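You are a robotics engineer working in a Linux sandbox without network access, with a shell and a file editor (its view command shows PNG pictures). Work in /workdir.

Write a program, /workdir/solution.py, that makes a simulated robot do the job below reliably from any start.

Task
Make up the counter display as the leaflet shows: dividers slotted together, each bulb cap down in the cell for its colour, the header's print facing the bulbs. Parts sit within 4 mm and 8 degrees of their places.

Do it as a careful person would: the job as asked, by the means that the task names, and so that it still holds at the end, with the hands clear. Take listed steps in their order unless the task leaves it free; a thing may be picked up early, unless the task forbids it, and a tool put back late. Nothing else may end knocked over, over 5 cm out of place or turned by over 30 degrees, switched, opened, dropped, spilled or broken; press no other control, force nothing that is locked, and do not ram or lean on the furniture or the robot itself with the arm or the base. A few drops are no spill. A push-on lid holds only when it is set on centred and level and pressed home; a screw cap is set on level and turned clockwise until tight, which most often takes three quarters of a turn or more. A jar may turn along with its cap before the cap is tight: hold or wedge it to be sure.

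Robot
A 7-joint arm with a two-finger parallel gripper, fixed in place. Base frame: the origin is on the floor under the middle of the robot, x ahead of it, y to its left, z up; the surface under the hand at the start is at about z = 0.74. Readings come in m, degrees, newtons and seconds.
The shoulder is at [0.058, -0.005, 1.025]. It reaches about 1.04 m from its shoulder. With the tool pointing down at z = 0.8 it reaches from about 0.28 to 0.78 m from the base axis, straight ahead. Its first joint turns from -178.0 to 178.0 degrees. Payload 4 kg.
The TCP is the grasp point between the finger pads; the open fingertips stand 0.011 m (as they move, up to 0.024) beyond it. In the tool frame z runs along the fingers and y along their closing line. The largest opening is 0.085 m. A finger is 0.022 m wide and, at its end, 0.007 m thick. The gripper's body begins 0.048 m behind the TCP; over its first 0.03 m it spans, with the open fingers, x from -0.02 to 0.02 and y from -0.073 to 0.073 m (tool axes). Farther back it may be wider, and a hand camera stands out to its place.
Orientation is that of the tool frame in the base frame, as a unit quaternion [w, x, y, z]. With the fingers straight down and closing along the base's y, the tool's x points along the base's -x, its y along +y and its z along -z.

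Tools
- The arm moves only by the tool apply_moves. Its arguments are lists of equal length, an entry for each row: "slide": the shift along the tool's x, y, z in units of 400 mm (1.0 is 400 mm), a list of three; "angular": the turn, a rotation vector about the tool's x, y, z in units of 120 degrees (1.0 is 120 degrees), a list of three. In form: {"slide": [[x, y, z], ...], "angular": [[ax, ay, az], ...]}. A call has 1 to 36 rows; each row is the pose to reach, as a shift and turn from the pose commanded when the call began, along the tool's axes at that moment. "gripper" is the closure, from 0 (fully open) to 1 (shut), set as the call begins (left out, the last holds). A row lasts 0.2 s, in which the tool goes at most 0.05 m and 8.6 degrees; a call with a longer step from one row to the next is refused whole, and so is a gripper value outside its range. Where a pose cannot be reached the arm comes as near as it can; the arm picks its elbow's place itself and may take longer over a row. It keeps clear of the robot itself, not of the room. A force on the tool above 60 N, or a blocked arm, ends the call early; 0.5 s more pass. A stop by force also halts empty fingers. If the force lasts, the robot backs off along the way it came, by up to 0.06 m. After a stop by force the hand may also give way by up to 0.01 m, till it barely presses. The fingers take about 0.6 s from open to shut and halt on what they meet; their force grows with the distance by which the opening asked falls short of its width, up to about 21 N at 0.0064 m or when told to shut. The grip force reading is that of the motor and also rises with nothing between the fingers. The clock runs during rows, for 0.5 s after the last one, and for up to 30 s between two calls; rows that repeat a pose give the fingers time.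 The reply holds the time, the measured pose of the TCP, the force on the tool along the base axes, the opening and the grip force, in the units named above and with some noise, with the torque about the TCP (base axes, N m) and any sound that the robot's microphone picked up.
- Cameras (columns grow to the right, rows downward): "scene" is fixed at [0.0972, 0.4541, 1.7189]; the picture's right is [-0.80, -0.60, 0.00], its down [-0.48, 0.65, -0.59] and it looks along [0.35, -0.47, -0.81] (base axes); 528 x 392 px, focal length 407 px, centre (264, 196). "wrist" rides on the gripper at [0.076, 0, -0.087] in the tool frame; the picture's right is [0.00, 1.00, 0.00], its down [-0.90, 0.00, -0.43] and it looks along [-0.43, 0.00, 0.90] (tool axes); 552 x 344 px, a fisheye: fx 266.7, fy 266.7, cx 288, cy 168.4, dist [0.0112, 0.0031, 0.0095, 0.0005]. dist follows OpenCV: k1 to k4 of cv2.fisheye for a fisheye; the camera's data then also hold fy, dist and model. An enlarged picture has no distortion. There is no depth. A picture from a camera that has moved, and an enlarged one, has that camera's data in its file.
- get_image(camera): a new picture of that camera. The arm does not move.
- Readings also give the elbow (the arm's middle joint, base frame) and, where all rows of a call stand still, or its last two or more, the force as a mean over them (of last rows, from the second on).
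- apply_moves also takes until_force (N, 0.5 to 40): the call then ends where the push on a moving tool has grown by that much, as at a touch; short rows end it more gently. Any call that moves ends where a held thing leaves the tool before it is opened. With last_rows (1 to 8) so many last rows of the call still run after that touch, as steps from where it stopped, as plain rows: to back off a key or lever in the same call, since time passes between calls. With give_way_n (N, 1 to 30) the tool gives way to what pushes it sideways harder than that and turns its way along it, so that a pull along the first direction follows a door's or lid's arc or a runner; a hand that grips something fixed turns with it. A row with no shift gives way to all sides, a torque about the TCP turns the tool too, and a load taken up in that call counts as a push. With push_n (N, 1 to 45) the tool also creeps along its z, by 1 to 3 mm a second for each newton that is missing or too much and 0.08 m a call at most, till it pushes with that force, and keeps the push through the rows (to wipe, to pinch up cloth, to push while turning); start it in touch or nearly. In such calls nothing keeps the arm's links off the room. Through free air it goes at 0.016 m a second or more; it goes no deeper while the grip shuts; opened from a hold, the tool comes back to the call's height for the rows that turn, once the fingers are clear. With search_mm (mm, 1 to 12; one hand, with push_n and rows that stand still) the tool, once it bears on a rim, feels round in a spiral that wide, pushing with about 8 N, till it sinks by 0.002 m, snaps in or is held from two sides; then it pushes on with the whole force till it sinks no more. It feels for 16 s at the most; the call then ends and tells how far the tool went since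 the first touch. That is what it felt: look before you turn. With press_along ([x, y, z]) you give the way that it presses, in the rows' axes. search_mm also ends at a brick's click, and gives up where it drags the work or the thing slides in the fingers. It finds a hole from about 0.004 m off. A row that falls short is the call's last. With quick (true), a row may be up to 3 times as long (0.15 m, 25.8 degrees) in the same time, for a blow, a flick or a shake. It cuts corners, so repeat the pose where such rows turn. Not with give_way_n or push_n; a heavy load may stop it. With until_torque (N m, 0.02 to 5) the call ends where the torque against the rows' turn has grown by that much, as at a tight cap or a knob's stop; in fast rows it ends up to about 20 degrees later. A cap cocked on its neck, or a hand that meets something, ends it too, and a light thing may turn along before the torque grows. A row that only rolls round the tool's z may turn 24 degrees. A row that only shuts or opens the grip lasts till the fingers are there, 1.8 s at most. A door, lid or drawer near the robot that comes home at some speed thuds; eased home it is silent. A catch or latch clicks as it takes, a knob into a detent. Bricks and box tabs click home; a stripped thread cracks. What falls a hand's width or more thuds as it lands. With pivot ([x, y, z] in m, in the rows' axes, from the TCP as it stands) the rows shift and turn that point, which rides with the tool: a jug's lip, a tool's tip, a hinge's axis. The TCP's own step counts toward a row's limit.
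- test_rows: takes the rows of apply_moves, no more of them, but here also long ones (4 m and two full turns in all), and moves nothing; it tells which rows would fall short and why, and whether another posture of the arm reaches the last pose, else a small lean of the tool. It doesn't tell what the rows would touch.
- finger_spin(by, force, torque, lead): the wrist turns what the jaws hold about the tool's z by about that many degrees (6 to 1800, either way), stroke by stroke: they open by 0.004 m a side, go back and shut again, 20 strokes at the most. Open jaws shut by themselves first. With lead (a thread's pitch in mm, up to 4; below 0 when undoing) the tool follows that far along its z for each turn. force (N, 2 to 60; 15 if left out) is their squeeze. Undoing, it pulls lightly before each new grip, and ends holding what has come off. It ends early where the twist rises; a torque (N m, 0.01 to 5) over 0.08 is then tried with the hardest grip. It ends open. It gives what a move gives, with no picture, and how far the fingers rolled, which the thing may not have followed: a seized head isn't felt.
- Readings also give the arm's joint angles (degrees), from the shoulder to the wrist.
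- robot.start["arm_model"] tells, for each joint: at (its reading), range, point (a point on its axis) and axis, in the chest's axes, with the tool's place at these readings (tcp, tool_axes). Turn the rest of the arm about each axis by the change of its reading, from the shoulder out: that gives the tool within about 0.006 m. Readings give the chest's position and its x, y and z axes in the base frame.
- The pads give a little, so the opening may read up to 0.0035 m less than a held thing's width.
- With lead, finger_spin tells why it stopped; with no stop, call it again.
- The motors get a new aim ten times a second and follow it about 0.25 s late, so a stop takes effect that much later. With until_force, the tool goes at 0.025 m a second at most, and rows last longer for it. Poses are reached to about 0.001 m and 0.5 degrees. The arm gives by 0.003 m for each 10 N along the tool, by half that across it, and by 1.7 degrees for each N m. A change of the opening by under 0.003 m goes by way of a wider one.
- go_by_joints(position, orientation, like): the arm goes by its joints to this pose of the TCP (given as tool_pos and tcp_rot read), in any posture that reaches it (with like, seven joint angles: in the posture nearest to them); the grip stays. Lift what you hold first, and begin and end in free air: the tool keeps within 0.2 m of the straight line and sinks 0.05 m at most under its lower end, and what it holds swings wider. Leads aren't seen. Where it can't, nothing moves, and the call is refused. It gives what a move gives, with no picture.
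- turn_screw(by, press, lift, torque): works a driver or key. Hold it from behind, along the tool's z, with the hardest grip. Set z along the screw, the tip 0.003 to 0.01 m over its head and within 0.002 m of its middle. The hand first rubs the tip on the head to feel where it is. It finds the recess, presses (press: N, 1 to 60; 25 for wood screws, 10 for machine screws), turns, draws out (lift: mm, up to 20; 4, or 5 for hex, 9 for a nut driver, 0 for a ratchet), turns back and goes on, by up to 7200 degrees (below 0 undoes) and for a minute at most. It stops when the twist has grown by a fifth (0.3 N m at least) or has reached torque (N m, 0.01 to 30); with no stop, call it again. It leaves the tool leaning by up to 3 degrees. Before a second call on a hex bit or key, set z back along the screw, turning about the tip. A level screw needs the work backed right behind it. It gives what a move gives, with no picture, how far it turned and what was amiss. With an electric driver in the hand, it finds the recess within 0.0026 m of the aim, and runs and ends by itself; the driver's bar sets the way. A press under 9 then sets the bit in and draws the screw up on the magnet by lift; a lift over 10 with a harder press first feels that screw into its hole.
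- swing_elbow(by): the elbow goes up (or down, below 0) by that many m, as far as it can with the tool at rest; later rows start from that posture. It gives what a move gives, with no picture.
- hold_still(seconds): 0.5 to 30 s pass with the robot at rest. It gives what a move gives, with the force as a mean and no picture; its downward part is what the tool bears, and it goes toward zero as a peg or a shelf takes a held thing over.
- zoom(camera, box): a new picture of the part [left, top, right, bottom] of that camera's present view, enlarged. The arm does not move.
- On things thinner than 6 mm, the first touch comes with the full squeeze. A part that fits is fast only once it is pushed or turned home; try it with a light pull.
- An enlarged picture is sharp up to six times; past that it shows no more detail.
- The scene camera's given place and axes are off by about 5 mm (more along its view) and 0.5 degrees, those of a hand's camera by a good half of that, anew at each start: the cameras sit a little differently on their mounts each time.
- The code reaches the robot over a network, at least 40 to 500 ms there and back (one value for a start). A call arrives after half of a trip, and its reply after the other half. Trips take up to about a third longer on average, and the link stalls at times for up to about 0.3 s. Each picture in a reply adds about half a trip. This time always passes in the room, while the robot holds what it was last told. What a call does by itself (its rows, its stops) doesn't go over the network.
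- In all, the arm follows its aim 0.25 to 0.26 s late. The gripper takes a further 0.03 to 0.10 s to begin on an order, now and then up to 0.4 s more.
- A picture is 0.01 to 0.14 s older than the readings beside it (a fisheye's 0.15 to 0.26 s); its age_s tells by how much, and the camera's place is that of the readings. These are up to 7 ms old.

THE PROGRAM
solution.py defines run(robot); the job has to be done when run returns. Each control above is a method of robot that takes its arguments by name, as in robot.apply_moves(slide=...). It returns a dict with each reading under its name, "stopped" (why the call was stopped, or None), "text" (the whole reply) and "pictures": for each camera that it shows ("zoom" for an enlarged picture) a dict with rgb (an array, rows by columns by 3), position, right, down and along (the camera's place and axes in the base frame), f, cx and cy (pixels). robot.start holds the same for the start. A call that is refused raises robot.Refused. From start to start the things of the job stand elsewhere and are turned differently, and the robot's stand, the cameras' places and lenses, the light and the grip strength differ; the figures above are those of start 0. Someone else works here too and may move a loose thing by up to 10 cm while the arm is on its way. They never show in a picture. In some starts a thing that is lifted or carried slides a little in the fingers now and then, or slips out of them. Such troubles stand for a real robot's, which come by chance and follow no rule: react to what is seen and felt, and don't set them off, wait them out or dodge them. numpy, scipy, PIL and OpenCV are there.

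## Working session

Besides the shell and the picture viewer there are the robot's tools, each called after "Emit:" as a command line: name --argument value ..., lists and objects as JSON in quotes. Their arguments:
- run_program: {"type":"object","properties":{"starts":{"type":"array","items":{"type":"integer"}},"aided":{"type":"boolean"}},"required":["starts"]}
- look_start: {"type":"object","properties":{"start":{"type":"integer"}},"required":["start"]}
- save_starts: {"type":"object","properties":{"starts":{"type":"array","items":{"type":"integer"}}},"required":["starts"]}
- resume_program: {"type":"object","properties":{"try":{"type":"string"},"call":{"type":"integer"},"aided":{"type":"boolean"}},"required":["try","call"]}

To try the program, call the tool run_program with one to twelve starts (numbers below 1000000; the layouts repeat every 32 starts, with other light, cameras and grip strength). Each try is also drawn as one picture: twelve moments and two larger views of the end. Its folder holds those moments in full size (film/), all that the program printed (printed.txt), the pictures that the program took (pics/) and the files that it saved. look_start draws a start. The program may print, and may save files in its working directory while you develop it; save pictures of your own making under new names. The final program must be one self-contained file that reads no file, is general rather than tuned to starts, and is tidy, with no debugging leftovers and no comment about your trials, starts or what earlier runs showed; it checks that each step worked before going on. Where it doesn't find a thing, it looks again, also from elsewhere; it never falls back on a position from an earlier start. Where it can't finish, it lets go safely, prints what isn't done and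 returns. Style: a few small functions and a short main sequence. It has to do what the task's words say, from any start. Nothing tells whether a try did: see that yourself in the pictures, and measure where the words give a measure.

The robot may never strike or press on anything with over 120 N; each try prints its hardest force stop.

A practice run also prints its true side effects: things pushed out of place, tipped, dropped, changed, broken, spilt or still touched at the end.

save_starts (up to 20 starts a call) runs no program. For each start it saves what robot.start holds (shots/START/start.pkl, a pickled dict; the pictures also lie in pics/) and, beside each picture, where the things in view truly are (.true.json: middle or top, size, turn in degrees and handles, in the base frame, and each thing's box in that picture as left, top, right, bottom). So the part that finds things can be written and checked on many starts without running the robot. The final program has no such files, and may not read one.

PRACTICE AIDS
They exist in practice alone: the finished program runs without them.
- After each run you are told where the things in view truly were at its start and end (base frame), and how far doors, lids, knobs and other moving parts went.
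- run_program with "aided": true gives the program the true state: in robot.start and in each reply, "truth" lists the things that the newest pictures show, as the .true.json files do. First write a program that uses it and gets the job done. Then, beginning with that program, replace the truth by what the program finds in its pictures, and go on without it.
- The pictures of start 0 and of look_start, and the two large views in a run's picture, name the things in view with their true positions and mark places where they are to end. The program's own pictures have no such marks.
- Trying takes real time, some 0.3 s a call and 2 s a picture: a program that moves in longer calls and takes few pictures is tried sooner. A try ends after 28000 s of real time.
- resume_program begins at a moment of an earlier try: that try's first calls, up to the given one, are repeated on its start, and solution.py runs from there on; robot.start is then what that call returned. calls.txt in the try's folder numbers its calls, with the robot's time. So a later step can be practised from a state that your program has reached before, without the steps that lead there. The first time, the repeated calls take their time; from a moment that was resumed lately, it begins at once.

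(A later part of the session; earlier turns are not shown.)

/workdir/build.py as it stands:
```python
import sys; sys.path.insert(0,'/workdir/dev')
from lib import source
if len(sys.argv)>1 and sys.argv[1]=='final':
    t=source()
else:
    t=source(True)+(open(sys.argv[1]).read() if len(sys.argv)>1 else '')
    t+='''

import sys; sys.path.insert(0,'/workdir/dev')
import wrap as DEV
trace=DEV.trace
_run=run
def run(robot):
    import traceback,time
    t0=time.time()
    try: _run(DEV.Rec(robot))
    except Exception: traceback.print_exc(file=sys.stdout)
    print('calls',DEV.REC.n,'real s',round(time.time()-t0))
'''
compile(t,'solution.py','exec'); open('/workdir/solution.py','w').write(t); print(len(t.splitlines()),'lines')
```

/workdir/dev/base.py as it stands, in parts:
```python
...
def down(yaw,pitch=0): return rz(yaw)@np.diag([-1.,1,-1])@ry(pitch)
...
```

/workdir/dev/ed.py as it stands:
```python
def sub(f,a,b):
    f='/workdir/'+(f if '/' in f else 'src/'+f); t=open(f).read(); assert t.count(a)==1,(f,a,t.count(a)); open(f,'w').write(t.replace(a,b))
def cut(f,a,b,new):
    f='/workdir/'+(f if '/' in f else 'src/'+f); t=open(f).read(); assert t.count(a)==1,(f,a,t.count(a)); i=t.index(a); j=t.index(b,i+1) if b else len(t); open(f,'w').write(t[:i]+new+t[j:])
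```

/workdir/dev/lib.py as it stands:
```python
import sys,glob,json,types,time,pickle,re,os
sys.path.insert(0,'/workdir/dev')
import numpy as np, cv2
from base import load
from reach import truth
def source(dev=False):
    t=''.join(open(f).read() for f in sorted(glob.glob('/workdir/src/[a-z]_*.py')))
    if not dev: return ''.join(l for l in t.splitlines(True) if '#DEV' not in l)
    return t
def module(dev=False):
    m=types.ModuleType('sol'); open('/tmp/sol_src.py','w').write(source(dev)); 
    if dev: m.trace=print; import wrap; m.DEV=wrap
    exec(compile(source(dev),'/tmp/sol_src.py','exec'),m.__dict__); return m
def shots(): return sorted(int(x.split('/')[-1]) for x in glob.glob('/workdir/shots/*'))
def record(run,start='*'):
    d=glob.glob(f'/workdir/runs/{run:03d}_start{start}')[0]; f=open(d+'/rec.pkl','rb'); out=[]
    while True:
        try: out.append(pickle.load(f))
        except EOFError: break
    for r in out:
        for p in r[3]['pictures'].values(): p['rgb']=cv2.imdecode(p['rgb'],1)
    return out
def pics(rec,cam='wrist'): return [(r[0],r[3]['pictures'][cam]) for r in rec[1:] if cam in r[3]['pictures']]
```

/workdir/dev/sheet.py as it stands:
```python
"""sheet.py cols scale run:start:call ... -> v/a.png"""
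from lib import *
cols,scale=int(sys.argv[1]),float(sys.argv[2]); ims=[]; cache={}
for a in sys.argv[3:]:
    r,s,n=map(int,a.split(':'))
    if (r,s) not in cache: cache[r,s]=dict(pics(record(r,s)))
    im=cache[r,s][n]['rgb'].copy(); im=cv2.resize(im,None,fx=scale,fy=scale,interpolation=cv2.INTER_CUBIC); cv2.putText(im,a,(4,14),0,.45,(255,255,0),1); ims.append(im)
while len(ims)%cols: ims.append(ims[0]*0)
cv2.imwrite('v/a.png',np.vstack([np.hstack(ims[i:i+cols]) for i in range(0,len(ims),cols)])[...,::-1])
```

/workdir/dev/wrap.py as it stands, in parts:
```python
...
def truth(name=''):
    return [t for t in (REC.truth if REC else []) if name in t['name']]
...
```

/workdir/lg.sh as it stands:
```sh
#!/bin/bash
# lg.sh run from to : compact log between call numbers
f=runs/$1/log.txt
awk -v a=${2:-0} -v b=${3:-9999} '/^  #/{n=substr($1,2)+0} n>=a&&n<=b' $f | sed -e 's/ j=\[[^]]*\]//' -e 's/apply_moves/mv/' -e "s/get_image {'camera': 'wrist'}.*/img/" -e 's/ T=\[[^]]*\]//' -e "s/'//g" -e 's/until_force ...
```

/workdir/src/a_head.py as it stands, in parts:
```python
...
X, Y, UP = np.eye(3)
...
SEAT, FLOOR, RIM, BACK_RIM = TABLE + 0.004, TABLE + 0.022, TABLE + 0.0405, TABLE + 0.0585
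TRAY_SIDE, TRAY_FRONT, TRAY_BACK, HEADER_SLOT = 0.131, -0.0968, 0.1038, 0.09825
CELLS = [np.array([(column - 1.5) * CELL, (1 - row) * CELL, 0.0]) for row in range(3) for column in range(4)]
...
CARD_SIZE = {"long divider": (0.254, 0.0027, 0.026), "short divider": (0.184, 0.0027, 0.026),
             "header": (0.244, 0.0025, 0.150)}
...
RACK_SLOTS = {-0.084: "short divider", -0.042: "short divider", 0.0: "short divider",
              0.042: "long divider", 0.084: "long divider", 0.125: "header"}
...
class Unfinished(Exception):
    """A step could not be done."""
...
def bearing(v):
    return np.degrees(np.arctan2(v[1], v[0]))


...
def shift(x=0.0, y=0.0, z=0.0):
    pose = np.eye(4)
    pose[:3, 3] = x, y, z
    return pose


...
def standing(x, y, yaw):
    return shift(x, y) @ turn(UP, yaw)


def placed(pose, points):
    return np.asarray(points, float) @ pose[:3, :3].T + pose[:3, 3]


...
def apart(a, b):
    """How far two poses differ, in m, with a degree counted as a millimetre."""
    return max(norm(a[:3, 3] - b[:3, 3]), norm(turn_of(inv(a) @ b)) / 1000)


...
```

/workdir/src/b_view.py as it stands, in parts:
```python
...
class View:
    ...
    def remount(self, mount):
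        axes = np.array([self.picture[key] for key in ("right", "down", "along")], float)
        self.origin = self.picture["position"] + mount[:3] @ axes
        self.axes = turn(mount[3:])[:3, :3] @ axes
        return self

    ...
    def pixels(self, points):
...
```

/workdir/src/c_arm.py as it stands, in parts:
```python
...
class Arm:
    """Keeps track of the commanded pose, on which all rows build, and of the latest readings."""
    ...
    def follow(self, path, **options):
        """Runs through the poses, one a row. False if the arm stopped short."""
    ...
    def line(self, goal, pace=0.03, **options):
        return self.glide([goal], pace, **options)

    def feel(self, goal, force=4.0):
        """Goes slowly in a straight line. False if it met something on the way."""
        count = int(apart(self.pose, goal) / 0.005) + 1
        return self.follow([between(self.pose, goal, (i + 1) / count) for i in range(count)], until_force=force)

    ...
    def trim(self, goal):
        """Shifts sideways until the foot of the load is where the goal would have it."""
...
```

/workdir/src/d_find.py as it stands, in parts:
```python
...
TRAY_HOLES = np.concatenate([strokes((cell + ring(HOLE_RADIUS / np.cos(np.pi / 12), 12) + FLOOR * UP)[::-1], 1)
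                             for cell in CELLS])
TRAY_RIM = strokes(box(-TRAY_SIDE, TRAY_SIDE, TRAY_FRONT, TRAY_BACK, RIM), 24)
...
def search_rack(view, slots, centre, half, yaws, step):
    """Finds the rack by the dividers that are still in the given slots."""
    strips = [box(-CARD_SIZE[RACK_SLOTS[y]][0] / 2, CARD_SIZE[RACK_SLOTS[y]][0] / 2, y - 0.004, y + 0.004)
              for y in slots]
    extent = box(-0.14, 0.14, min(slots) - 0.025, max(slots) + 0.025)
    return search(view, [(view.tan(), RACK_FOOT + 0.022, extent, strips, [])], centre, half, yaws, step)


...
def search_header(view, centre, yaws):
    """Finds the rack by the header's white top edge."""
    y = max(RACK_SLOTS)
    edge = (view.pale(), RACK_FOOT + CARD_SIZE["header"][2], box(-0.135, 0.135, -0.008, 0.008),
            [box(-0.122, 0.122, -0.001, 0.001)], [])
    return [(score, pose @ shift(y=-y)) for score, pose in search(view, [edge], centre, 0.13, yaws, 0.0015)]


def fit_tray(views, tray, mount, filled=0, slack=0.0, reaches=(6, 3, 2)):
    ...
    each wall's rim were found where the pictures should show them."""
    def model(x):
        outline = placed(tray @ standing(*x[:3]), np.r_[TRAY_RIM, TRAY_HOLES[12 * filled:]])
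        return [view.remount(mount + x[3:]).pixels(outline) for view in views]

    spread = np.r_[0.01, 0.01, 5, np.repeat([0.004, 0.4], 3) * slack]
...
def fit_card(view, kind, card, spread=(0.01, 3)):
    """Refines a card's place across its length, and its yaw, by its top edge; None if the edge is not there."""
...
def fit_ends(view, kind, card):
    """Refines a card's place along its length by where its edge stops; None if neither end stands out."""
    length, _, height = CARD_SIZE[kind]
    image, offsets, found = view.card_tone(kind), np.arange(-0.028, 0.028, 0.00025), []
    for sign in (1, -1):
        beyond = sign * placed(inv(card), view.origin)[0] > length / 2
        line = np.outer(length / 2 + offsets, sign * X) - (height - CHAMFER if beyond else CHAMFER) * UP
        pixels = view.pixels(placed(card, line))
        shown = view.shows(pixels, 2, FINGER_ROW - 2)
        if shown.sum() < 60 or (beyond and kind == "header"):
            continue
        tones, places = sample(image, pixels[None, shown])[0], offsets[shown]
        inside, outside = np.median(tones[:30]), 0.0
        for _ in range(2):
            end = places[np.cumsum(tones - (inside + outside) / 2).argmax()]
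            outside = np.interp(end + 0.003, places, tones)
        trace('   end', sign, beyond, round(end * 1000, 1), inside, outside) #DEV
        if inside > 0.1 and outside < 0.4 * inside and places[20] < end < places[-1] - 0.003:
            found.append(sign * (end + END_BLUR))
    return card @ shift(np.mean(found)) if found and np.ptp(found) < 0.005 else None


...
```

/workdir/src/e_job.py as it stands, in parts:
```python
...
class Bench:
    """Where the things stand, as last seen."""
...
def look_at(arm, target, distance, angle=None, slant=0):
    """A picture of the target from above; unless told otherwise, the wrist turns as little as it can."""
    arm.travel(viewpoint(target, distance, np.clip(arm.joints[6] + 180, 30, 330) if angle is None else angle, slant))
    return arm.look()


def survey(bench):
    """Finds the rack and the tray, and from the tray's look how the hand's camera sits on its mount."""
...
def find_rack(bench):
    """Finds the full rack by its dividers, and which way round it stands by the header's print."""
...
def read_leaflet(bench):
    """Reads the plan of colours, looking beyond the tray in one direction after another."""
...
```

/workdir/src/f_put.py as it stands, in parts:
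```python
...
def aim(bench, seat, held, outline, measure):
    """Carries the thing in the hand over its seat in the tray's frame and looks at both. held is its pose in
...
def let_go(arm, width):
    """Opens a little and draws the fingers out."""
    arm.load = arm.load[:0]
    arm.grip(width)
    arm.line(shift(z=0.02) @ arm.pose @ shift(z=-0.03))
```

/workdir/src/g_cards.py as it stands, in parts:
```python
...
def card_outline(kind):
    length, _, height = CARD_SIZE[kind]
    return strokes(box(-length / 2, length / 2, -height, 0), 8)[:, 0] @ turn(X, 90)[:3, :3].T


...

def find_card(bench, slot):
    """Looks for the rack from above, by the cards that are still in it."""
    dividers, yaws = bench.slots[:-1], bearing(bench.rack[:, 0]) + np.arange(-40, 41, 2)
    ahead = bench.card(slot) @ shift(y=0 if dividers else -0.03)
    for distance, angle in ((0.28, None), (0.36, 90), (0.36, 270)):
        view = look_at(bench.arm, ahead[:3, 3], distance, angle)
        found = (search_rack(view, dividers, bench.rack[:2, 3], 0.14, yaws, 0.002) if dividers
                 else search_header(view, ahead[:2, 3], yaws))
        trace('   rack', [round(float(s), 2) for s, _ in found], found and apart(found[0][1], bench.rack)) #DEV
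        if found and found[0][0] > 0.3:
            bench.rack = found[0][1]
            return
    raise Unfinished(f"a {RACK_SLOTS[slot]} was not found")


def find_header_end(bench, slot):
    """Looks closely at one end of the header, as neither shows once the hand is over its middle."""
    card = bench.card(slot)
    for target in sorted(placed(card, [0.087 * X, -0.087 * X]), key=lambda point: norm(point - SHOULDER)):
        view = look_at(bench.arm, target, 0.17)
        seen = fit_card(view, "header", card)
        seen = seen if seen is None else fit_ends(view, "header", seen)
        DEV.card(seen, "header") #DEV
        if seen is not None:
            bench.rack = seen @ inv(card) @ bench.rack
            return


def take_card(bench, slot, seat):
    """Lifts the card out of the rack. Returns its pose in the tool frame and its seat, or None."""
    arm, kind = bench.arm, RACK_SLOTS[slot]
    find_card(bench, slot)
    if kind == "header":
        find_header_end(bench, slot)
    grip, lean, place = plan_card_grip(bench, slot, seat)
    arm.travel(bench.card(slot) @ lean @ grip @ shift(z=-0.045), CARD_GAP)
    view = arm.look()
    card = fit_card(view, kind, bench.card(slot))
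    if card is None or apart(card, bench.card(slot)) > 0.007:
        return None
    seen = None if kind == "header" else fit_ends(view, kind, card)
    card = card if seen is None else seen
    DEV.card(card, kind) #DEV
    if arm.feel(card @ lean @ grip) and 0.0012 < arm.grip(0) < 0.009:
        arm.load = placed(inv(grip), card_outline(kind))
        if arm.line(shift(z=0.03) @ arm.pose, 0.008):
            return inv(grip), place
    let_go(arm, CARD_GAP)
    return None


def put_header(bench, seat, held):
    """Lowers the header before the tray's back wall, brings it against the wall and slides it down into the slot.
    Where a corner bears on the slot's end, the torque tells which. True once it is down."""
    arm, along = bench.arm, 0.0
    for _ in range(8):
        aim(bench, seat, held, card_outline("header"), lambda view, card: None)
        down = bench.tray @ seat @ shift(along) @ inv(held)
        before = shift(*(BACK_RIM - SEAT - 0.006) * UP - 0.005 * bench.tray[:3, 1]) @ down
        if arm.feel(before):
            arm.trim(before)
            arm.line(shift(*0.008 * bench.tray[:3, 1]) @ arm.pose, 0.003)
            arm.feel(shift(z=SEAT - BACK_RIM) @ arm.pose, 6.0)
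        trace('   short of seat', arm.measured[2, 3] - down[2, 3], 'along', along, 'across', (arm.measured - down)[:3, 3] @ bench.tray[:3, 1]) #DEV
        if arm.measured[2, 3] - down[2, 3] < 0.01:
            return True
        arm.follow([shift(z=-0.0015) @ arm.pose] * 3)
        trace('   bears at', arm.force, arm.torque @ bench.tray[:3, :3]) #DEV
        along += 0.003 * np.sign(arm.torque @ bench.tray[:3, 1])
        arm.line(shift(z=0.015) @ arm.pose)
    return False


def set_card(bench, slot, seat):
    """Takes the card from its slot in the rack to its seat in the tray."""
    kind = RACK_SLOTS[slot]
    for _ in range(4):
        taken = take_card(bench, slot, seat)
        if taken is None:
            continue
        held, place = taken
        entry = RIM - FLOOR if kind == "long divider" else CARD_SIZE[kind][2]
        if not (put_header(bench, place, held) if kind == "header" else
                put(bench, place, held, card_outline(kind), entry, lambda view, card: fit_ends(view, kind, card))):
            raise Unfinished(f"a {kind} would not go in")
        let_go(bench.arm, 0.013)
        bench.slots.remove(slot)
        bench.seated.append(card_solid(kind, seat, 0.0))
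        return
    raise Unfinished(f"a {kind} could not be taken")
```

Emit:
run_program --starts '[8,6,14,3]' --aided true

```text
start 8: the program ran to its end; ended at 300 s after 159 calls; force stops 0; side effects: cd header is still touched; picture: runs/017_start8/film.png
truly, at the start (base frame, m): display tray middle [0.546, 0.126, 0.769], turned -85.0 degrees; long divider middle [0.509, 0.446, 0.761], turned -107.0 degrees; long divider middle [0.55, 0.434, 0.761], turned -107.0 degrees; short divider middle [0.389, 0.484, 0.761], turned -107.0 degrees; short divider middle [0.429, 0.471, 0.761], turned -107.0 degrees; short divider middle [0.469, 0.459, 0.761], turned -107.0 degrees; header card middle [0.587, 0.422, 0.823], turned -107.0 degrees; yellow party bulb middle [0.693, -0.361, 0.776], turned -152.0 degrees; blue party bulb middle [0.345, -0.284, 0.776], turned 8.0 degrees; green party bulb middle [0.775, -0.226, 0.776], turned 68.0 degrees; red party bulb middle [0.658, -0.063, 0.776], turned -10.0 degrees; blue party bulb middle [0.509, -0.413, 0.776], turned 179.0 degrees; green party bulb middle [0.374, -0.163, 0.776], turned 10.0 degrees; red party bulb middle [0.525, -0.112, 0.78], turned -90.0 degrees; yellow party bulb middle [0.378, -0.082, 0.776], turned -39.0 degrees; green party bulb middle [0.686, -0.156, 0.776], turned 32.0 degrees
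truly, at the end (base frame, m): display tray middle [0.546, 0.126, 0.769], turned -85.0 degrees; long divider middle [0.573, 0.129, 0.775], turned -85.0 degrees; long divider middle [0.512, 0.123, 0.775], turned -85.0 degrees; short divider middle [0.548, 0.064, 0.775], turned -174.0 degrees; short divider middle [0.543, 0.125, 0.775], turned -174.0 degrees; short divider middle [0.536, 0.187, 0.775], turned -174.0 degrees; header card middle [0.647, 0.095, 0.877], turned -84.0 degrees; yellow party bulb middle [0.693, -0.361, 0.776], turned -152.0 degrees; blue party bulb middle [0.345, -0.284, 0.776], turned 8.0 degrees; green party bulb middle [0.775, -0.226, 0.776], turned 68.0 degrees; red party bulb middle [0.658, -0.063, 0.776], turned -10.0 degrees; blue party bulb middle [0.509, -0.413, 0.776], turned 179.0 degrees; green party bulb middle [0.374, -0.163, 0.776], turned 10.0 degrees; red party bulb middle [0.525, -0.112, 0.78], turned -90.0 degrees; yellow party bulb middle [0.378, -0.082, 0.776], turned -39.0 degrees; green party bulb middle [0.686, -0.156, 0.776], turned 32.0 degrees
Traceback (most recent call last):
  File "solution.py", line 1066, in run
    try: _run(DEV.Rec(robot))
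         ~~~~^^^^^^^^^^^^^^^^
  File "solution.py", line 1054, in run
    set_card(bench, max(RACK_SLOTS), shift(0, HEADER_SLOT, SEAT + CARD_SIZE["header"][2]))
    ~~~~~~~~^^^^^^^^^^^^^^^^^^^^^^^^^^^^^^^^^^^^^^^^^^^^^^^^^^^^^^^^^^^^^^^^^^^^^^^^^^^^^^
  File "solution.py", line 921, in set_card
    raise Unfinished(f"a {kind} would not go in")
<run_path>.Unfinished: a header would not go in
calls 159 real s 284

start 6: the program ran to its end; ended at 210 s after 111 calls; force stops 0; side effects: none; picture: runs/017_start6/film.png
truly, at the start (base frame, m): display tray middle [0.271, 0.482, 0.769], turned -47.0 degrees; long divider middle [0.081, 0.699, 0.761], turned -54.0 degrees; long divider middle [0.115, 0.724, 0.761], turned -54.0 degrees; short divider middle [-0.021, 0.625, 0.761], turned -54.0 degrees; short divider middle [0.013, 0.65, 0.761], turned -54.0 degrees; short divider middle [0.047, 0.674, 0.761], turned -54.0 degrees; header card middle [0.147, 0.747, 0.823], turned -54.0 degrees; yellow party bulb middle [0.227, 0.27, 0.776], turned -68.0 degrees; blue party bulb middle [0.466, 0.124, 0.776], turned 138.0 degrees; green party bulb middle [0.527, 0.049, 0.776], turned -175.0 degrees; red party bulb middle [0.547, 0.282, 0.78], turned 177.0 degrees; blue party bulb middle [0.481, 0.54, 0.776], turned -33.0 degrees; green party bulb middle [0.553, 0.46, 0.776], turned -106.0 degrees; red party bulb middle [0.415, 0.327, 0.78], turned -45.0 degrees; yellow party bulb middle [0.711, 0.389, 0.776], turned -151.0 degrees; green party bulb middle [0.359, 0.176, 0.776], turned -90.0 degrees
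truly, at the end (base frame, m): display tray middle [0.272, 0.483, 0.769], turned -47.0 degrees; long divider middle [0.292, 0.502, 0.775], turned -47.0 degrees; long divider middle [0.246, 0.46, 0.775], turned -47.0 degrees; short divider middle [0.312, 0.436, 0.775], turned -137.0 degrees; short divider middle [0.269, 0.48, 0.775], turned -137.0 degrees; short divider middle [0.227, 0.526, 0.775], turned -137.0 degrees; header card middle [0.34, 0.545, 0.819], turned -47.0 degrees; yellow party bulb middle [0.227, 0.27, 0.776], turned -68.0 degrees; blue party bulb middle [0.466, 0.124, 0.776], turned 138.0 degrees; green party bulb middle [0.527, 0.049, 0.776], turned -175.0 degrees; red party bulb middle [0.547, 0.282, 0.78], turned 177.0 degrees; blue party bulb middle [0.481, 0.54, 0.776], turned -33.0 degrees; green party bulb middle [0.553, 0.46, 0.776], turned -106.0 degrees; red party bulb middle [0.415, 0.327, 0.78], turned -45.0 degrees; yellow party bulb middle [0.711, 0.389, 0.776], turned -151.0 degrees; green party bulb middle [0.359, 0.176, 0.776], turned -90.0 degrees
header card [  1.   95.9 819. ] 1 0.0
long divider [ -0.3  31.5 775. ] 0 0.0
long divider [ -0.9 -30.8 775. ] 0 0.0
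short divider [ 61.7   1.1 775. ] 0 -90.0
short divider [  0.1  -0.3 775. ] 0 -90.0
short divider [-62.1   0.3 775. ] 1 -90.0
calls 111 real s 195

start 14: the program ran to its end; ended at 215 s after 108 calls; force stops 0; side effects: none; picture: runs/017_start14/film.png
truly, at the start (base frame, m): display tray middle [0.382, 0.456, 0.769], turned 45.0 degrees; long divider middle [0.166, 0.707, 0.761], turned -24.0 degrees; long divider middle [0.183, 0.745, 0.761], turned -24.0 degrees; short divider middle [0.116, 0.591, 0.761], turned -24.0 degrees; short divider middle [0.133, 0.63, 0.761], turned -24.0 degrees; short divider middle [0.15, 0.668, 0.761], turned -24.0 degrees; header card middle [0.199, 0.781, 0.823], turned -24.0 degrees; yellow party bulb middle [0.598, 0.312, 0.776], turned 72.0 degrees; blue party bulb middle [0.732, 0.099, 0.776], turned 112.0 degrees; green party bulb middle [0.726, 0.32, 0.776], turned 100.0 degrees; red party bulb middle [0.665, -0.001, 0.776], turned -103.0 degrees; blue party bulb middle [0.573, 0.169, 0.78], turned -45.0 degrees; green party bulb middle [0.495, 0.058, 0.776], turned -51.0 degrees; red party bulb middle [0.158, 0.42, 0.776], turned -32.0 degrees; yellow party bulb middle [0.23, 0.295, 0.776], turned -20.0 degrees; green party bulb middle [0.406, 0.251, 0.776], turned -44.0 degrees
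truly, at the end (base frame, m): display tray middle [0.382, 0.455, 0.769], turned 45.0 degrees; long divider middle [0.362, 0.474, 0.775], turned 45.0 degrees; long divider middle [0.406, 0.431, 0.775], turned -135.0 degrees; short divider middle [0.427, 0.497, 0.775], turned -45.0 degrees; short divider middle [0.383, 0.453, 0.775], turned -45.0 degrees; short divider middle [0.34, 0.409, 0.775], turned -45.0 degrees; header card middle [0.316, 0.519, 0.819], turned 45.0 degrees; yellow party bulb middle [0.598, 0.312, 0.776], turned 72.0 degrees; blue party bulb middle [0.732, 0.099, 0.776], turned 112.0 degrees; green party bulb middle [0.726, 0.32, 0.776], turned 100.0 degrees; red party bulb middle [0.665, -0.001, 0.776], turned -103.0 degrees; blue party bulb middle [0.573, 0.169, 0.78], turned -45.0 degrees; green party bulb middle [0.495, 0.058, 0.776], turned -51.0 degrees; red party bulb middle [0.158, 0.42, 0.776], turned -32.0 degrees; yellow party bulb middle [0.23, 0.295, 0.776], turned -20.0 degrees; green party bulb middle [0.406, 0.251, 0.776], turned -44.0 degrees
header card [ -1.4  95.8 819. ] 2 0.0
long divider [ -0.7  31.5 775. ] 0 0.0
long divider [  0. -30. 775.] 0 -180.0
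short divider [ 61.5   1.8 775. ] 0 -90.0
short divider [ -0.7   1.8 775. ] 0 -90.0
short divider [-62.2   1.1 775. ] 3 -90.0
calls 108 real s 185

start 3: the program ran to its end; ended at 221 s after 115 calls; force stops 0; side effects: none; picture: runs/017_start3/film.png
truly, at the start (base frame, m): display tray middle [0.447, 0.044, 0.769], turned -7.0 degrees; long divider middle [0.508, 0.342, 0.761], turned -105.0 degrees; long divider middle [0.549, 0.331, 0.761], turned -105.0 degrees; short divider middle [0.387, 0.375, 0.761], turned -105.0 degrees; short divider middle [0.427, 0.364, 0.761], turned -105.0 degrees; short divider middle [0.468, 0.353, 0.761], turned -105.0 degrees; header card middle [0.587, 0.321, 0.823], turned -105.0 degrees; yellow party bulb middle [0.674, -0.347, 0.776], turned -21.0 degrees; blue party bulb middle [0.31, -0.255, 0.776], turned 46.0 degrees; green party bulb middle [0.523, -0.504, 0.776], turned -83.0 degrees; red party bulb middle [0.545, -0.168, 0.776], turned 2.0 degrees; blue party bulb middle [0.632, -0.196, 0.776], turned 166.0 degrees; green party bulb middle [0.419, -0.517, 0.776], turned -169.0 degrees; red party bulb middle [0.657, -0.443, 0.776], turned 70.0 degrees; yellow party bulb middle [0.354, -0.123, 0.776], turned 92.0 degrees; green party bulb middle [0.32, -0.35, 0.776], turned -72.0 degrees
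truly, at the end (base frame, m): display tray middle [0.446, 0.043, 0.769], turned -7.0 degrees; long divider middle [0.449, 0.07, 0.775], turned 173.0 degrees; long divider middle [0.442, 0.008, 0.775], turned 173.0 degrees; short divider middle [0.507, 0.031, 0.775], turned -96.0 degrees; short divider middle [0.446, 0.039, 0.775], turned -97.0 degrees; short divider middle [0.384, 0.046, 0.775], turned -97.0 degrees; header card middle [0.457, 0.134, 0.819], turned -7.0 degrees; yellow party bulb middle [0.674, -0.347, 0.776], turned -21.0 degrees; blue party bulb middle [0.31, -0.255, 0.776], turned 46.0 degrees; green party bulb middle [0.523, -0.504, 0.776], turned -83.0 degrees; red party bulb middle [0.545, -0.168, 0.776], turned 2.0 degrees; blue party bulb middle [0.632, -0.196, 0.776], turned 166.0 degrees; green party bulb middle [0.419, -0.517, 0.776], turned -169.0 degrees; red party bulb middle [0.657, -0.443, 0.776], turned 70.0 degrees; yellow party bulb middle [0.354, -0.123, 0.776], turned 92.0 degrees; green party bulb middle [0.32, -0.35, 0.776], turned -72.0 degrees
header card [ -0.2  95.6 819. ] 3 0.0
long divider [ -0.3  31.1 775. ] 0 180.0
long divider [  0.3 -31.3 775. ] 0 180.0
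short divider [ 62.   -0.6 775. ] 0 -89.0
short divider [  0.5  -0.1 775. ] 3 -90.0
short divider [-61.9  -0.7 775. ] 1 -90.0
calls 115 real s 213
```

```bash
cd /workdir && python dev/ev.py 17; grep -n "GRIP" runs/017_start8/log.txt | tail -2; ./lg.sh 017_start8 86 118 170; grep -h "short of seat.*along\|bears" runs/017_start*/log.txt
```

```text
017_start3 (6 puts): #41 short 5; #98 notray; #102 notray
017_start6 (6 puts): #94 notray; #98 notray; #102 notray
017_start8 (13 puts): #56 slid divider [-0.7  0.3  5.7] tilt 4; #59 short 4; #103 short 40; #112 short 32; #120 short 36; #129 short 33; #136 short 30; #143 short 29; #148 short 50; #157 short 46
017_start14 (6 puts): #27 short 5; #41 short 4
126:GRIP (-0.014, 0, 0, 0, 180) 2.3368894432614695
157:GRIP (np.float64(-2.7755575615628914e-17), 0, 0, 3, 0) 2.6662496316419046
  #86 mv {gripper: 0.847, rows: 1} t=181.2 p=[0.564, 0.0656, 0.8015] F=[-0.1, 0.4, 0.4] w=0.0127 g=0.2  
  #87 mv {rows: 5} t=183.0 p=[0.5646, 0.0655, 0.8524] F=[0.3, 0.3, 0.3] w=0.0127 g=0.0  
  #88 mv {rows: 14} t=186.7 p=[0.5444, 0.4173, 1.0856] F=[-0.7, 0.0, -1.3] w=0.0127 g=0.0  
  #89 img
   rack [0.34, 0.09, 0.09] 0.01031884763599981
  #90 mv {rows: 7} t=189.9 p=[0.5509, 0.3247, 0.977] F=[-0.9, 0.3, 0.0] w=0.0127 g=0.1  
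  #91 img
   card fit [0.     0.7401] 32 32
   end 1 False 27.5 0.90561604 0.8809543251991272
  #92 mv {rows: 7} t=192.6 p=[0.6136, 0.4796, 0.9719] F=[-0.6, -0.3, 0.2] w=0.0127 g=0.2  
  #93 img
   card fit [0.0007 0.8378] 28 36
   end -1 False -24.0 0.17534405 0.15811190009117126
GRIP ((-2.7755575615628914e-17), 0, 0, 3, 0) 2.6662496316419046
  #94 mv {gripper: 0.776, rows: 7} t=195.5 p=[0.5876, 0.4494, 0.9547] F=[0.8, -0.6, -0.8] w=0.0188 g=0.0  
  #95 img
   card fit [0.0003 0.743 ] 38 36
   TRUE card err mm [26.4  4.4 -0. ] yaw 0.3 tilt 3
  #96 mv {uf: 4.0, rows: 10} t=198.7 p=[0.5878, 0.448, 0.9079] F=[-0.1, 0.3, 0.4] w=0.0188 g=0.0  
  #97 mv {gripper: 1.0, rows: 1} t=200.1 p=[0.5885, 0.4478, 0.9084] F=[0.8, -0.1, 0.5] w=0.0022 g=23.3  
  #98 mv {rows: 7} t=202.3 p=[0.5881, 0.4484, 0.938] F=[0.5, 0.1, 0.0] w=0.0022 g=23.2  
  #99 mv {rows: 13} t=205.8 p=[0.6394, 0.1346, 0.9887] F=[0.1, 0.3, -0.7] w=0.0022 g=22.9  
  #100 img
   tray fit [ 0.0002  0.0008 -0.0437] [(24, 24), (18, 20), (20, 22), (13, 13), (139, 144)]
   held None tray [0.0002 0.0008]
  #101 mv {uf: 4.0, rows: 8} t=208.8 p=[0.6358, 0.135, 0.9533] F=[-0.2, 0.4, -0.7] w=0.0022 g=23.1  
  #102 mv {rows: 6} t=210.8 p=[0.6441, 0.1361, 0.9539] F=[-1.4, 0.4, 1.2] w=0.0022 g=23.4  
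  #103 mv {uf: 6.0, rows: 11} t=212.4 p=[0.6438, 0.1368, 0.9441] F=[-0.7, 0.8, -0.3] w=0.0022 g=24.0 stopped in row 4: force; the commanded pose now lies on the rows line
   short of seat 0.03959028527126052 along 0.0 across 0.0032551777865430956
  #104 mv {rows: 3} t=213.8 p=[0.6434, 0.1351, 0.943] F=[-0.6, 0.2, -0.9] w=0.0022 g=23.2  
   bears at [-0.6  0.2 -0.9] [-0.0678  0.0266 -0.09  ]
  #105 mv {rows: 4} t=215.4 p=[0.6438, 0.1359, 0.9578] F=[-0.7, -0.6, 0.2] w=0.0022 g=23.5  
  #106 mv {rows: 4} t=217.0 p=[0.6411, 0.1343, 0.9884] F=[-0.3, 0.7, 0.0] w=0.0022 g=23.1  
  #107 img
   tray fit [0.0001 0.0003 0.0316] [(24, 24), (18, 19), (20, 20), (13, 13), (140, 144)]
   held None tray [0.0001 0.0003]
  #108 mv {uf: 4.0, rows: 8} t=220.0 p=[0.6361, 0.1313, 0.9537] F=[-0.5, 0.1, -0.9] w=0.0022 g=22.9  
  #109 mv {rows: 2} t=221.2 p=[0.6361, 0.1312, 0.9538] F=[-0.2, -0.1, -0.8] w=0.0022 g=23.2  
  #110 mv {rows: 2} t=222.3 p=[0.6361, 0.1326, 0.9537] F=[-0.9, 0.3, -0.4] w=0.0022 g=23.5  
  #111 mv {rows: 6} t=224.3 p=[0.6445, 0.1337, 0.9533] F=[-1.0, -0.7, -0.9] w=0.0022 g=23.0  
  #112 mv {uf: 6.0, rows: 11} t=226.3 p=[0.6435, 0.1339, 0.9369] F=[0.6, 0.0, 0.4] w=0.0022 g=23.2 stopped in row 6: force; the commanded pose now lies on the rows line, 
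   short of seat 0.03240041824495521 along 0.003 across 0.0023263733805363672
  #113 mv {rows: 3} t=227.7 p=[0.6442, 0.1331, 0.9357] F=[-0.2, 0.6, 0.6] w=0.0022 g=23.5  
   bears at [-0.2  0.6  0.6] [-0.0495 -0.0957 -0.04  ]
  #114 mv {rows: 4} t=229.3 p=[0.6442, 0.1334, 0.9502] F=[0.2, 0.4, 0.3] w=0.0022 g=23.1  
  #115 mv {rows: 4} t=230.9 p=[0.6417, 0.1338, 0.989] F=[-0.3, 0.0, -1.6] w=0.0022 g=23.3  
  #116 img
   tray fit [-0.0002  0.0002  0.0443] [(24, 24), (18, 19), (19, 19), (14, 14), (140, 144)]
   held None tray [-0.0002  0.0002]
  #117 mv {uf: 4.0, rows: 8} t=233.9 p=[0.6374, 0.1348, 0.9528] F=[-1.2, -0.4, -0.5] w=0.0022 g=22.9  
  #118 mv {rows: 2} t=235.1 p=[0.6359, 0.1348, 0.9534] F=[0.0, 0.2, 0.6] w=0.0022 g=23.8  
   short of seat 0.0012234331198072157 along 0.0 across 0.002008118396354997
   short of seat 0.0003077405782867526 along 0.0 across 0.0009403859004541938
   short of seat -0.0002708079057237578 along 0.0 across 0.002687551329601799
   short of seat 0.03959028527126052 along 0.0 across 0.0032551777865430956
   bears at [-0.6  0.2 -0.9] [-0.0678  0.0266 -0.09  ]
   short of seat 0.03240041824495521 along 0.003 across 0.0023263733805363672
   bears at [-0.2  0.6  0.6] [-0.0495 -0.0957 -0.04  ]
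   short of seat 0.0362726971154429 along 0.0 across 0.0021687696523218325
   bears at [-0.1  0.1  0.5] [-0.0597  0.0058 -0.04  ]
   short of seat 0.033097316197458704 along 0.003 across 0.003907531292298626
   bears at [ 0.3 -0.4 -0.5] [-0.0587  0.0158 -0.04  ]
   short of seat 0.03019416313584189 along 0.006 across 0.0034398150757354007
   bears at [-0.4 -0.2 -0.5] [-0.0697  0.0069 -0.02  ]
   short of seat 0.028818130277167953 along 0.009000000000000001 across 0.004148695524233087
   bears at [-0.7  0.4  0. ] [-0.0806 -0.0022 -0.04  ]
   short of seat 0.05040466807887933 along 0.006000000000000001 across -0.005937876714000268
   bears at [ 0.9 -0.4  2.1] [0.0008 0.1105 0.    ]
   short of seat 0.04632346107123286 along 0.009000000000000001 across 0.0022891300064769625
   bears at [-0.3  0.   0. ] [-0.0716 -0.0131 -0.01  ]
```

```bash
cd /workdir && ./lg.sh 017_start6 94 96 170; ./lg.sh 017_start3 98 98 170; grep -h "  rack \[" runs/017_start*/log.txt | cut -c1-60 | tr '\n' ' '; grep -h "GRIP\|TRUE held\|TRUE card" runs/017_start8/log.txt | cut -c1-120; python dev/sheet.py 3 1 17:6:94 17:3:98 17:8:89 17:8:91 17:8:93 17:8:56
```

```text
  #94 img
   tray fit [ 0.0001  0.0004 -0.0147] [(22, 22), (0, 0), (0, 20), (22, 24), (120, 121)]
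   held None tray None
   TRUE held header moved in hand mm (tool axes) [ 0.9  0.5 -0.4] left after look None tilt 0
  #95 mv {rows: 8} t=181.6 p=[0.2631, 0.4834, 1.0288] F=[1.7, -0.2, -0.3] w=0.0024 g=27.4  
  #96 img
   tray fit [0.0002 0.0002 0.9537] [(24, 24), (15, 15), (22, 22), (22, 24), (136, 144)]
  #98 img
   tray fit [-0.     -0.0002 -0.1315] [(24, 24), (18, 20), (0, 21), (12, 12), (144, 144)]
   held None tray None
   TRUE held header moved in hand mm (tool axes) [ 0.6 -0.5  0.4] left after look None tilt 0
   rack [0.59, 0.14, 0.14] 0.0020000000000000018    rack [0.46, 0.11, 0.1] 0.0020000000000000018    rack [0.72, 0.11, 0.07] 0.0020000000000000018    rack [0.5, 0.12, 0.05] 0.0020000000000000018    rack [0.44, 0.11, 0.1] 0.019697715603592226    rack [0.49, 0.12, 0.1] 0.016810542627687157    rack [0.56, 0.23, 0.16] 0.006324555320336764    rack [0.55, 0.11, 0.11] 0.0020000000000000018    rack [0.7, 0.14, 0.09] 0.001999999999999987    rack [0.5, 0.22, 0.1] 0.006324555320336764    rack [0.49, 0.37, 0.34] 1.753359364859963e-18    rack [0.42, 0.13, 0.1] 0.008149155106697208    rack [0.47, 0.18, 0.12] 0.0020000000000000018    rack [0.51, 0.14, 0.09] 0.005656854249492385    rack [0.44, 0.08, 0.05] 0.012806248474865703    rack [0.54, 0.14, 0.1] 0.010000000000000005    rack [0.45, 0.15, 0.09] 0.0028284271247461927    rack [0.43, 0.19, 0.11] 0.006917362266483453    rack [0.61, 0.16, 0.12] 0.004472135954999583    rack [0.46, 0.17, 0.16] 1.3352479819613376e-17    rack [0.71, 0.08, 0.08] 0.0020000000000000018    rack [0.68, 0.34, 0.23] 9.828454481110254e-19    rack [0.63, 0.44, 0.28] 0.018973665961010293    rack [0.34, 0.09, 0.09] 0.01031884763599981 GRIP (np.float64(-0.052000000000000005), 0, 0, 0, 0) 4.631105434157403
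   TRUE card err mm [0.8 0.4 0. ] yaw 0.2 tilt 0
   TRUE held divider moved in hand mm (tool axes) [-1.2  0.4 -0.5] left after look [ 0.   0.4 -0.5] tilt 0
GRIP (np.float64(-0.052000000000000005), 0, 0, 21, 0) 17.50967910429755
   TRUE card err mm [-0.4  1.5  0. ] yaw 0.3 tilt 0
   TRUE held divider moved in hand mm (tool axes) [ 0.2  0.2 -1. ] left after look [-0.1  0.2 -1. ] tilt 1
GRIP (-0.014, 0, 0, 0, 180) 2.6945182724392738
   TRUE card err mm [0.7 0.5 0. ] yaw 0.3 tilt 0
   TRUE held divider moved in hand mm (tool axes) [-0.7  0.3  5.7] left after look [0.8 0.3 5.7] tilt 4
GRIP (-0.014, 0, 0, 0, 180) 2.5228817003433894
   TRUE card err mm [0.4 0.5 0. ] yaw 0.2 tilt 0
   TRUE held divider moved in hand mm (tool axes) [-0.5  0.1 -0.1] left after look [ 0.5  0.1 -0.1] tilt 1
GRIP (-0.014, 0, 0, 0, 180) 2.3368894432614695
   TRUE card err mm [2.6 1.  0. ] yaw 0.2 tilt 0
   TRUE held divider moved in hand mm (tool axes) [-1.2  0.6  0.3] left after look [0.8 0.6 0.3] tilt 0
GRIP (np.float64(-2.7755575615628914e-17), 0, 0, 3, 0) 2.6662496316419046
   TRUE card err mm [26.4  4.4 -0. ] yaw 0.3 tilt 3
```

View /workdir/v/a.png

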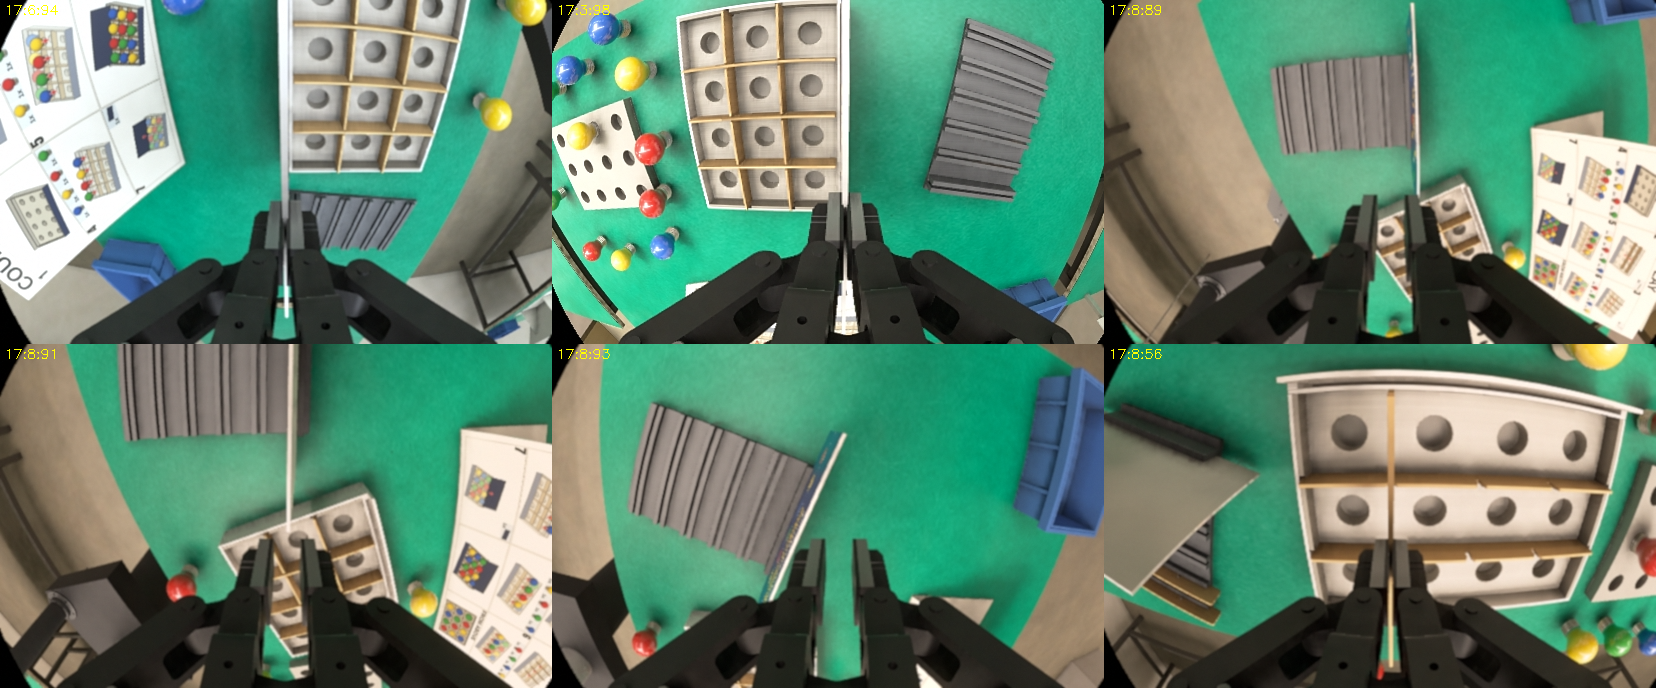

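```bash
cd /workdir && cat > /tmp/e.py <<'EOF'
import sys; sys.path.insert(0,'/workdir/dev')
from ed import *
sub('d_find.py','np.arange(-0.028, 0.028, 0.00025)','np.arange(-0.045, 0.045, 0.00025)')
sub('d_find.py','''            end = places[np.cumsum(tones - (inside + outside) / 2).argmax()]
''','''            excess = np.minimum(tones, inside) - (inside + outside) / 2
            end = places[np.cumsum(np.minimum(excess, 2 * excess)).argmax()]
''')
sub('d_find.py','''    def model(x):
        outline = placed(tray @ standing(*x[:3]), np.r_[TRAY_RIM, TRAY_HOLES[12 * filled:]])
        return [view.remount(mount + x[3:]).pixels(outline) for view in views]
''','''    outline = np.r_[TRAY_RIM, TRAY_HOLES[12 * filled:]] if filled < len(CELLS) else TRAY_RIM[TRAY_RIM[:, 0, 2] == RIM]

    def model(x):
        return [view.remount(mount + x[3:]).pixels(placed(tray @ standing(*x[:3]), outline)) for view in views]
''')
cut('g_cards.py','def find_card(','def take_card(','''def find_header_end(bench, slot):
    """Looks closely at one end of the header, as neither shows once the hand is over its middle."""
    card = bench.card(slot)
    for target in sorted(placed(card, [0.087 * X, -0.087 * X]), key=lambda point: -norm(point - bench.tray[:3, 3])):
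        view = look_at(bench.arm, target, 0.17)
        seen = fit_card(view, "header", card)
        seen = seen if seen is None else fit_ends(view, "header", seen)
        DEV.card(seen, "header") #DEV
        if seen is not None:
            bench.rack = seen @ inv(card) @ bench.rack
            return True
    return False


def find_card(bench, slot):
    """Looks for the rack from above, by the cards that are still in it."""
    header, yaws = RACK_SLOTS[slot] == "header", bearing(bench.rack[:, 0]) + np.arange(-40, 41, 2)
    if header and find_header_end(bench, slot):
        return
    ahead = placed(bench.card(slot), -0.03 * header * Y)
    for distance, angle in ((0.28, None), (0.36, 90), (0.36, 270)):
        view = look_at(bench.arm, ahead, distance, angle)
        found = (search_header(view, ahead[:2], yaws) if header
                 else search_rack(view, bench.slots[:-1], bench.rack[:2, 3], 0.14, yaws, 0.002))
        trace('   rack', [round(float(s), 2) for s, _ in found], found and apart(found[0][1], bench.rack)) #DEV
        if found and found[0][0] > 0.25:
            bench.rack = found[0][1]
            if not header or find_header_end(bench, slot):
                return
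    raise Unfinished(f"a {RACK_SLOTS[slot]} was not found")


''')
sub('g_cards.py','''    if kind == "header":
        find_header_end(bench, slot)
''','')
cut('g_cards.py','def put_header(','def set_card(','''def put_header(bench, seat, held):
    """Lowers the header before the tray's back wall, leans it on the wall and eases it down into the slot.
    Where a corner bears on the slot's end, the torque tells which way to go. True once it is down."""
    arm = bench.arm
    aim(bench, seat, held, card_outline("header"), lambda view, card: None)
    down, (along, back) = bench.tray @ seat @ inv(held), bench.tray[:3, :2].T
    before = shift(*(BACK_RIM - SEAT - 0.006) * UP - 0.005 * back) @ down
    if arm.feel(before, 2.0):
        arm.trim(before)
    arm.line(shift(*0.009 * back) @ arm.pose, 0.003)
    rest = arm.torque @ back
    for _ in range(60):
        if arm.measured[2, 3] - down[2, 3] < 0.02:
            arm.feel(shift(z=-0.024) @ arm.pose)
            break
        arm.follow([shift(z=-0.002) @ arm.pose] * 2)
        torque = arm.torque @ back - rest
        trace('   header at', ((arm.measured - down)[:3, 3] @ bench.tray[:3, :3] * 1000).round(1), arm.force, (arm.torque @ bench.tray[:3, :3]).round(2)) #DEV
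        if abs(torque) > 0.12:
            lifted = shift(z=0.004) @ arm.pose
            arm.follow([lifted] + [shift(*0.004 * np.sign(torque) * along) @ lifted] * 2)
    trace('   short of seat', arm.measured[2, 3] - down[2, 3]) #DEV
    return arm.measured[2, 3] - down[2, 3] < 0.012


''')
EOF
python /tmp/e.py
cat > dev/x_header.py <<'EOF'


def run(robot):
    bench = Bench(Arm(robot))
    survey(bench); read_leaflet(bench); find_rack(bench); bench.filled=12
    seat=shift(0, HEADER_SLOT, SEAT + CARD_SIZE["header"][2])
    held,place=take_card(bench,0.125,seat)
    k=int(abs(robot.start['tool_pos'][0])*1e4)%2
    err=(0.007,-0.011)[k]; print('err',err)
    print(put_header(bench,place,held@shift(err)))
    let_go(bench.arm,0.013)
    look_at(bench.arm,placed(bench.tray,RIM*UP),0.45); t=DEV.truth('tray')[0]; T=inv(standing(*t['centre'][:2],t['yaw'])@shift(0,-0.0039))
    for h in DEV.truth('header'): print(h['name'],(placed(T,h['centre'])*1000).round(1),h['tilt'],h['yaw']-t['yaw'])
EOF
python build.py dev/x_header.py
```

```text
1075 lines
```

Emit:
run_program --starts '[8,2]' --aided true

```text
start 8: the program ran to its end; ended at 108 s after 60 calls; force stops 0; side effects: none; picture: runs/018_start8/film.png
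truly, at the start (base frame, m): display tray middle [0.546, 0.126, 0.769], turned -85.0 degrees; long divider middle [0.509, 0.446, 0.761], turned -107.0 degrees; long divider middle [0.55, 0.434, 0.761], turned -107.0 degrees; short divider middle [0.389, 0.484, 0.761], turned -107.0 degrees; short divider middle [0.429, 0.471, 0.761], turned -107.0 degrees; short divider middle [0.469, 0.459, 0.761], turned -107.0 degrees; header card middle [0.587, 0.422, 0.823], turned -107.0 degrees; yellow party bulb middle [0.693, -0.361, 0.776], turned -152.0 degrees; blue party bulb middle [0.345, -0.284, 0.776], turned 8.0 degrees; green party bulb middle [0.775, -0.226, 0.776], turned 68.0 degrees; red party bulb middle [0.658, -0.063, 0.776], turned -10.0 degrees; blue party bulb middle [0.509, -0.413, 0.776], turned 179.0 degrees; green party bulb middle [0.374, -0.163, 0.776], turned 10.0 degrees; red party bulb middle [0.525, -0.112, 0.78], turned -90.0 degrees; yellow party bulb middle [0.378, -0.082, 0.776], turned -39.0 degrees; green party bulb middle [0.686, -0.156, 0.776], turned 32.0 degrees
truly, at the end (base frame, m): display tray middle [0.548, 0.126, 0.769], turned -85.0 degrees; long divider middle [0.509, 0.446, 0.761], turned -107.0 degrees; long divider middle [0.549, 0.434, 0.761], turned -107.0 degrees; short divider middle [0.389, 0.484, 0.761], turned -107.0 degrees; short divider middle [0.429, 0.471, 0.761], turned -107.0 degrees; short divider middle [0.469, 0.459, 0.761], turned -107.0 degrees; header card middle [0.642, 0.135, 0.819], turned -85.0 degrees; yellow party bulb middle [0.693, -0.361, 0.776], turned -152.0 degrees; blue party bulb middle [0.345, -0.284, 0.776], turned 8.0 degrees; green party bulb middle [0.775, -0.226, 0.776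], turned 68.0 degrees; red party bulb middle [0.658, -0.063, 0.776], turned -10.0 degrees; blue party bulb middle [0.509, -0.413, 0.776], turned 179.0 degrees; green party bulb middle [0.374, -0.163, 0.776], turned 10.0 degrees; red party bulb middle [0.525, -0.112, 0.78], turned -90.0 degrees; yellow party bulb middle [0.378, -0.082, 0.776], turned -39.0 degrees; green party bulb middle [0.686, -0.156, 0.776], turned 32.0 degrees
err -0.011
True
header card [ -0.8  98.3 819. ] 0 0.0
calls 60 real s 94

start 2: the program ran to its end; ended at 86 s after 49 calls; force stops 0; side effects: none; picture: runs/018_start2/film.png
truly, at the start (base frame, m): display tray middle [0.367, 0.421, 0.769], turned -56.0 degrees; long divider middle [0.22, 0.688, 0.761], turned -36.0 degrees; long divider middle [0.244, 0.722, 0.761], turned -36.0 degrees; short divider middle [0.146, 0.586, 0.761], turned -36.0 degrees; short divider middle [0.17, 0.62, 0.761], turned -36.0 degrees; short divider middle [0.195, 0.654, 0.761], turned -36.0 degrees; header card middle [0.268, 0.754, 0.823], turned -36.0 degrees; yellow party bulb middle [0.59, 0.233, 0.78], turned -46.0 degrees; blue party bulb middle [0.459, 0.057, 0.776], turned 156.0 degrees; green party bulb middle [0.731, 0.051, 0.776], turned 134.0 degrees; red party bulb middle [0.529, 0.01, 0.776], turned -145.0 degrees; blue party bulb middle [0.615, 0.414, 0.776], turned 146.0 degrees; green party bulb middle [0.718, 0.257, 0.776], turned -157.0 degrees; red party bulb middle [0.267, 0.159, 0.776], turned -3.0 degrees; yellow party bulb middle [0.685, -0.016, 0.776], turned -31.0 degrees; green party bulb middle [0.376, 0.114, 0.776], turned -157.0 degrees
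truly, at the end (base frame, m): display tray middle [0.368, 0.421, 0.769], turned -56.0 degrees; long divider middle [0.22, 0.688, 0.761], turned -36.0 degrees; long divider middle [0.244, 0.722, 0.761], turned -36.0 degrees; short divider middle [0.146, 0.586, 0.761], turned -36.0 degrees; short divider middle [0.17, 0.62, 0.761], turned -36.0 degrees; short divider middle [0.195, 0.654, 0.761], turned -36.0 degrees; header card middle [0.448, 0.474, 0.819], turned -56.0 degrees; yellow party bulb middle [0.59, 0.233, 0.78], turned -46.0 degrees; blue party bulb middle [0.459, 0.057, 0.776], turned 156.0 degrees; green party bulb middle [0.731, 0.051, 0.776], turned 134.0 degrees; red party bulb middle [0.529, 0.01, 0.776], turned -145.0 degrees; blue party bulb middle [0.615, 0.414, 0.776], turned 146.0 degrees; green party bulb middle [0.718, 0.257, 0.776], turned -157.0 degrees; red party bulb middle [0.267, 0.159, 0.776], turned -3.0 degrees; yellow party bulb middle [0.685, -0.016, 0.776], turned -31.0 degrees; green party bulb middle [0.376, 0.114, 0.776], turned -157.0 degrees
err 0.007
True
header card [  0.8  99.9 819. ] 1 0.0
calls 49 real s 74
```

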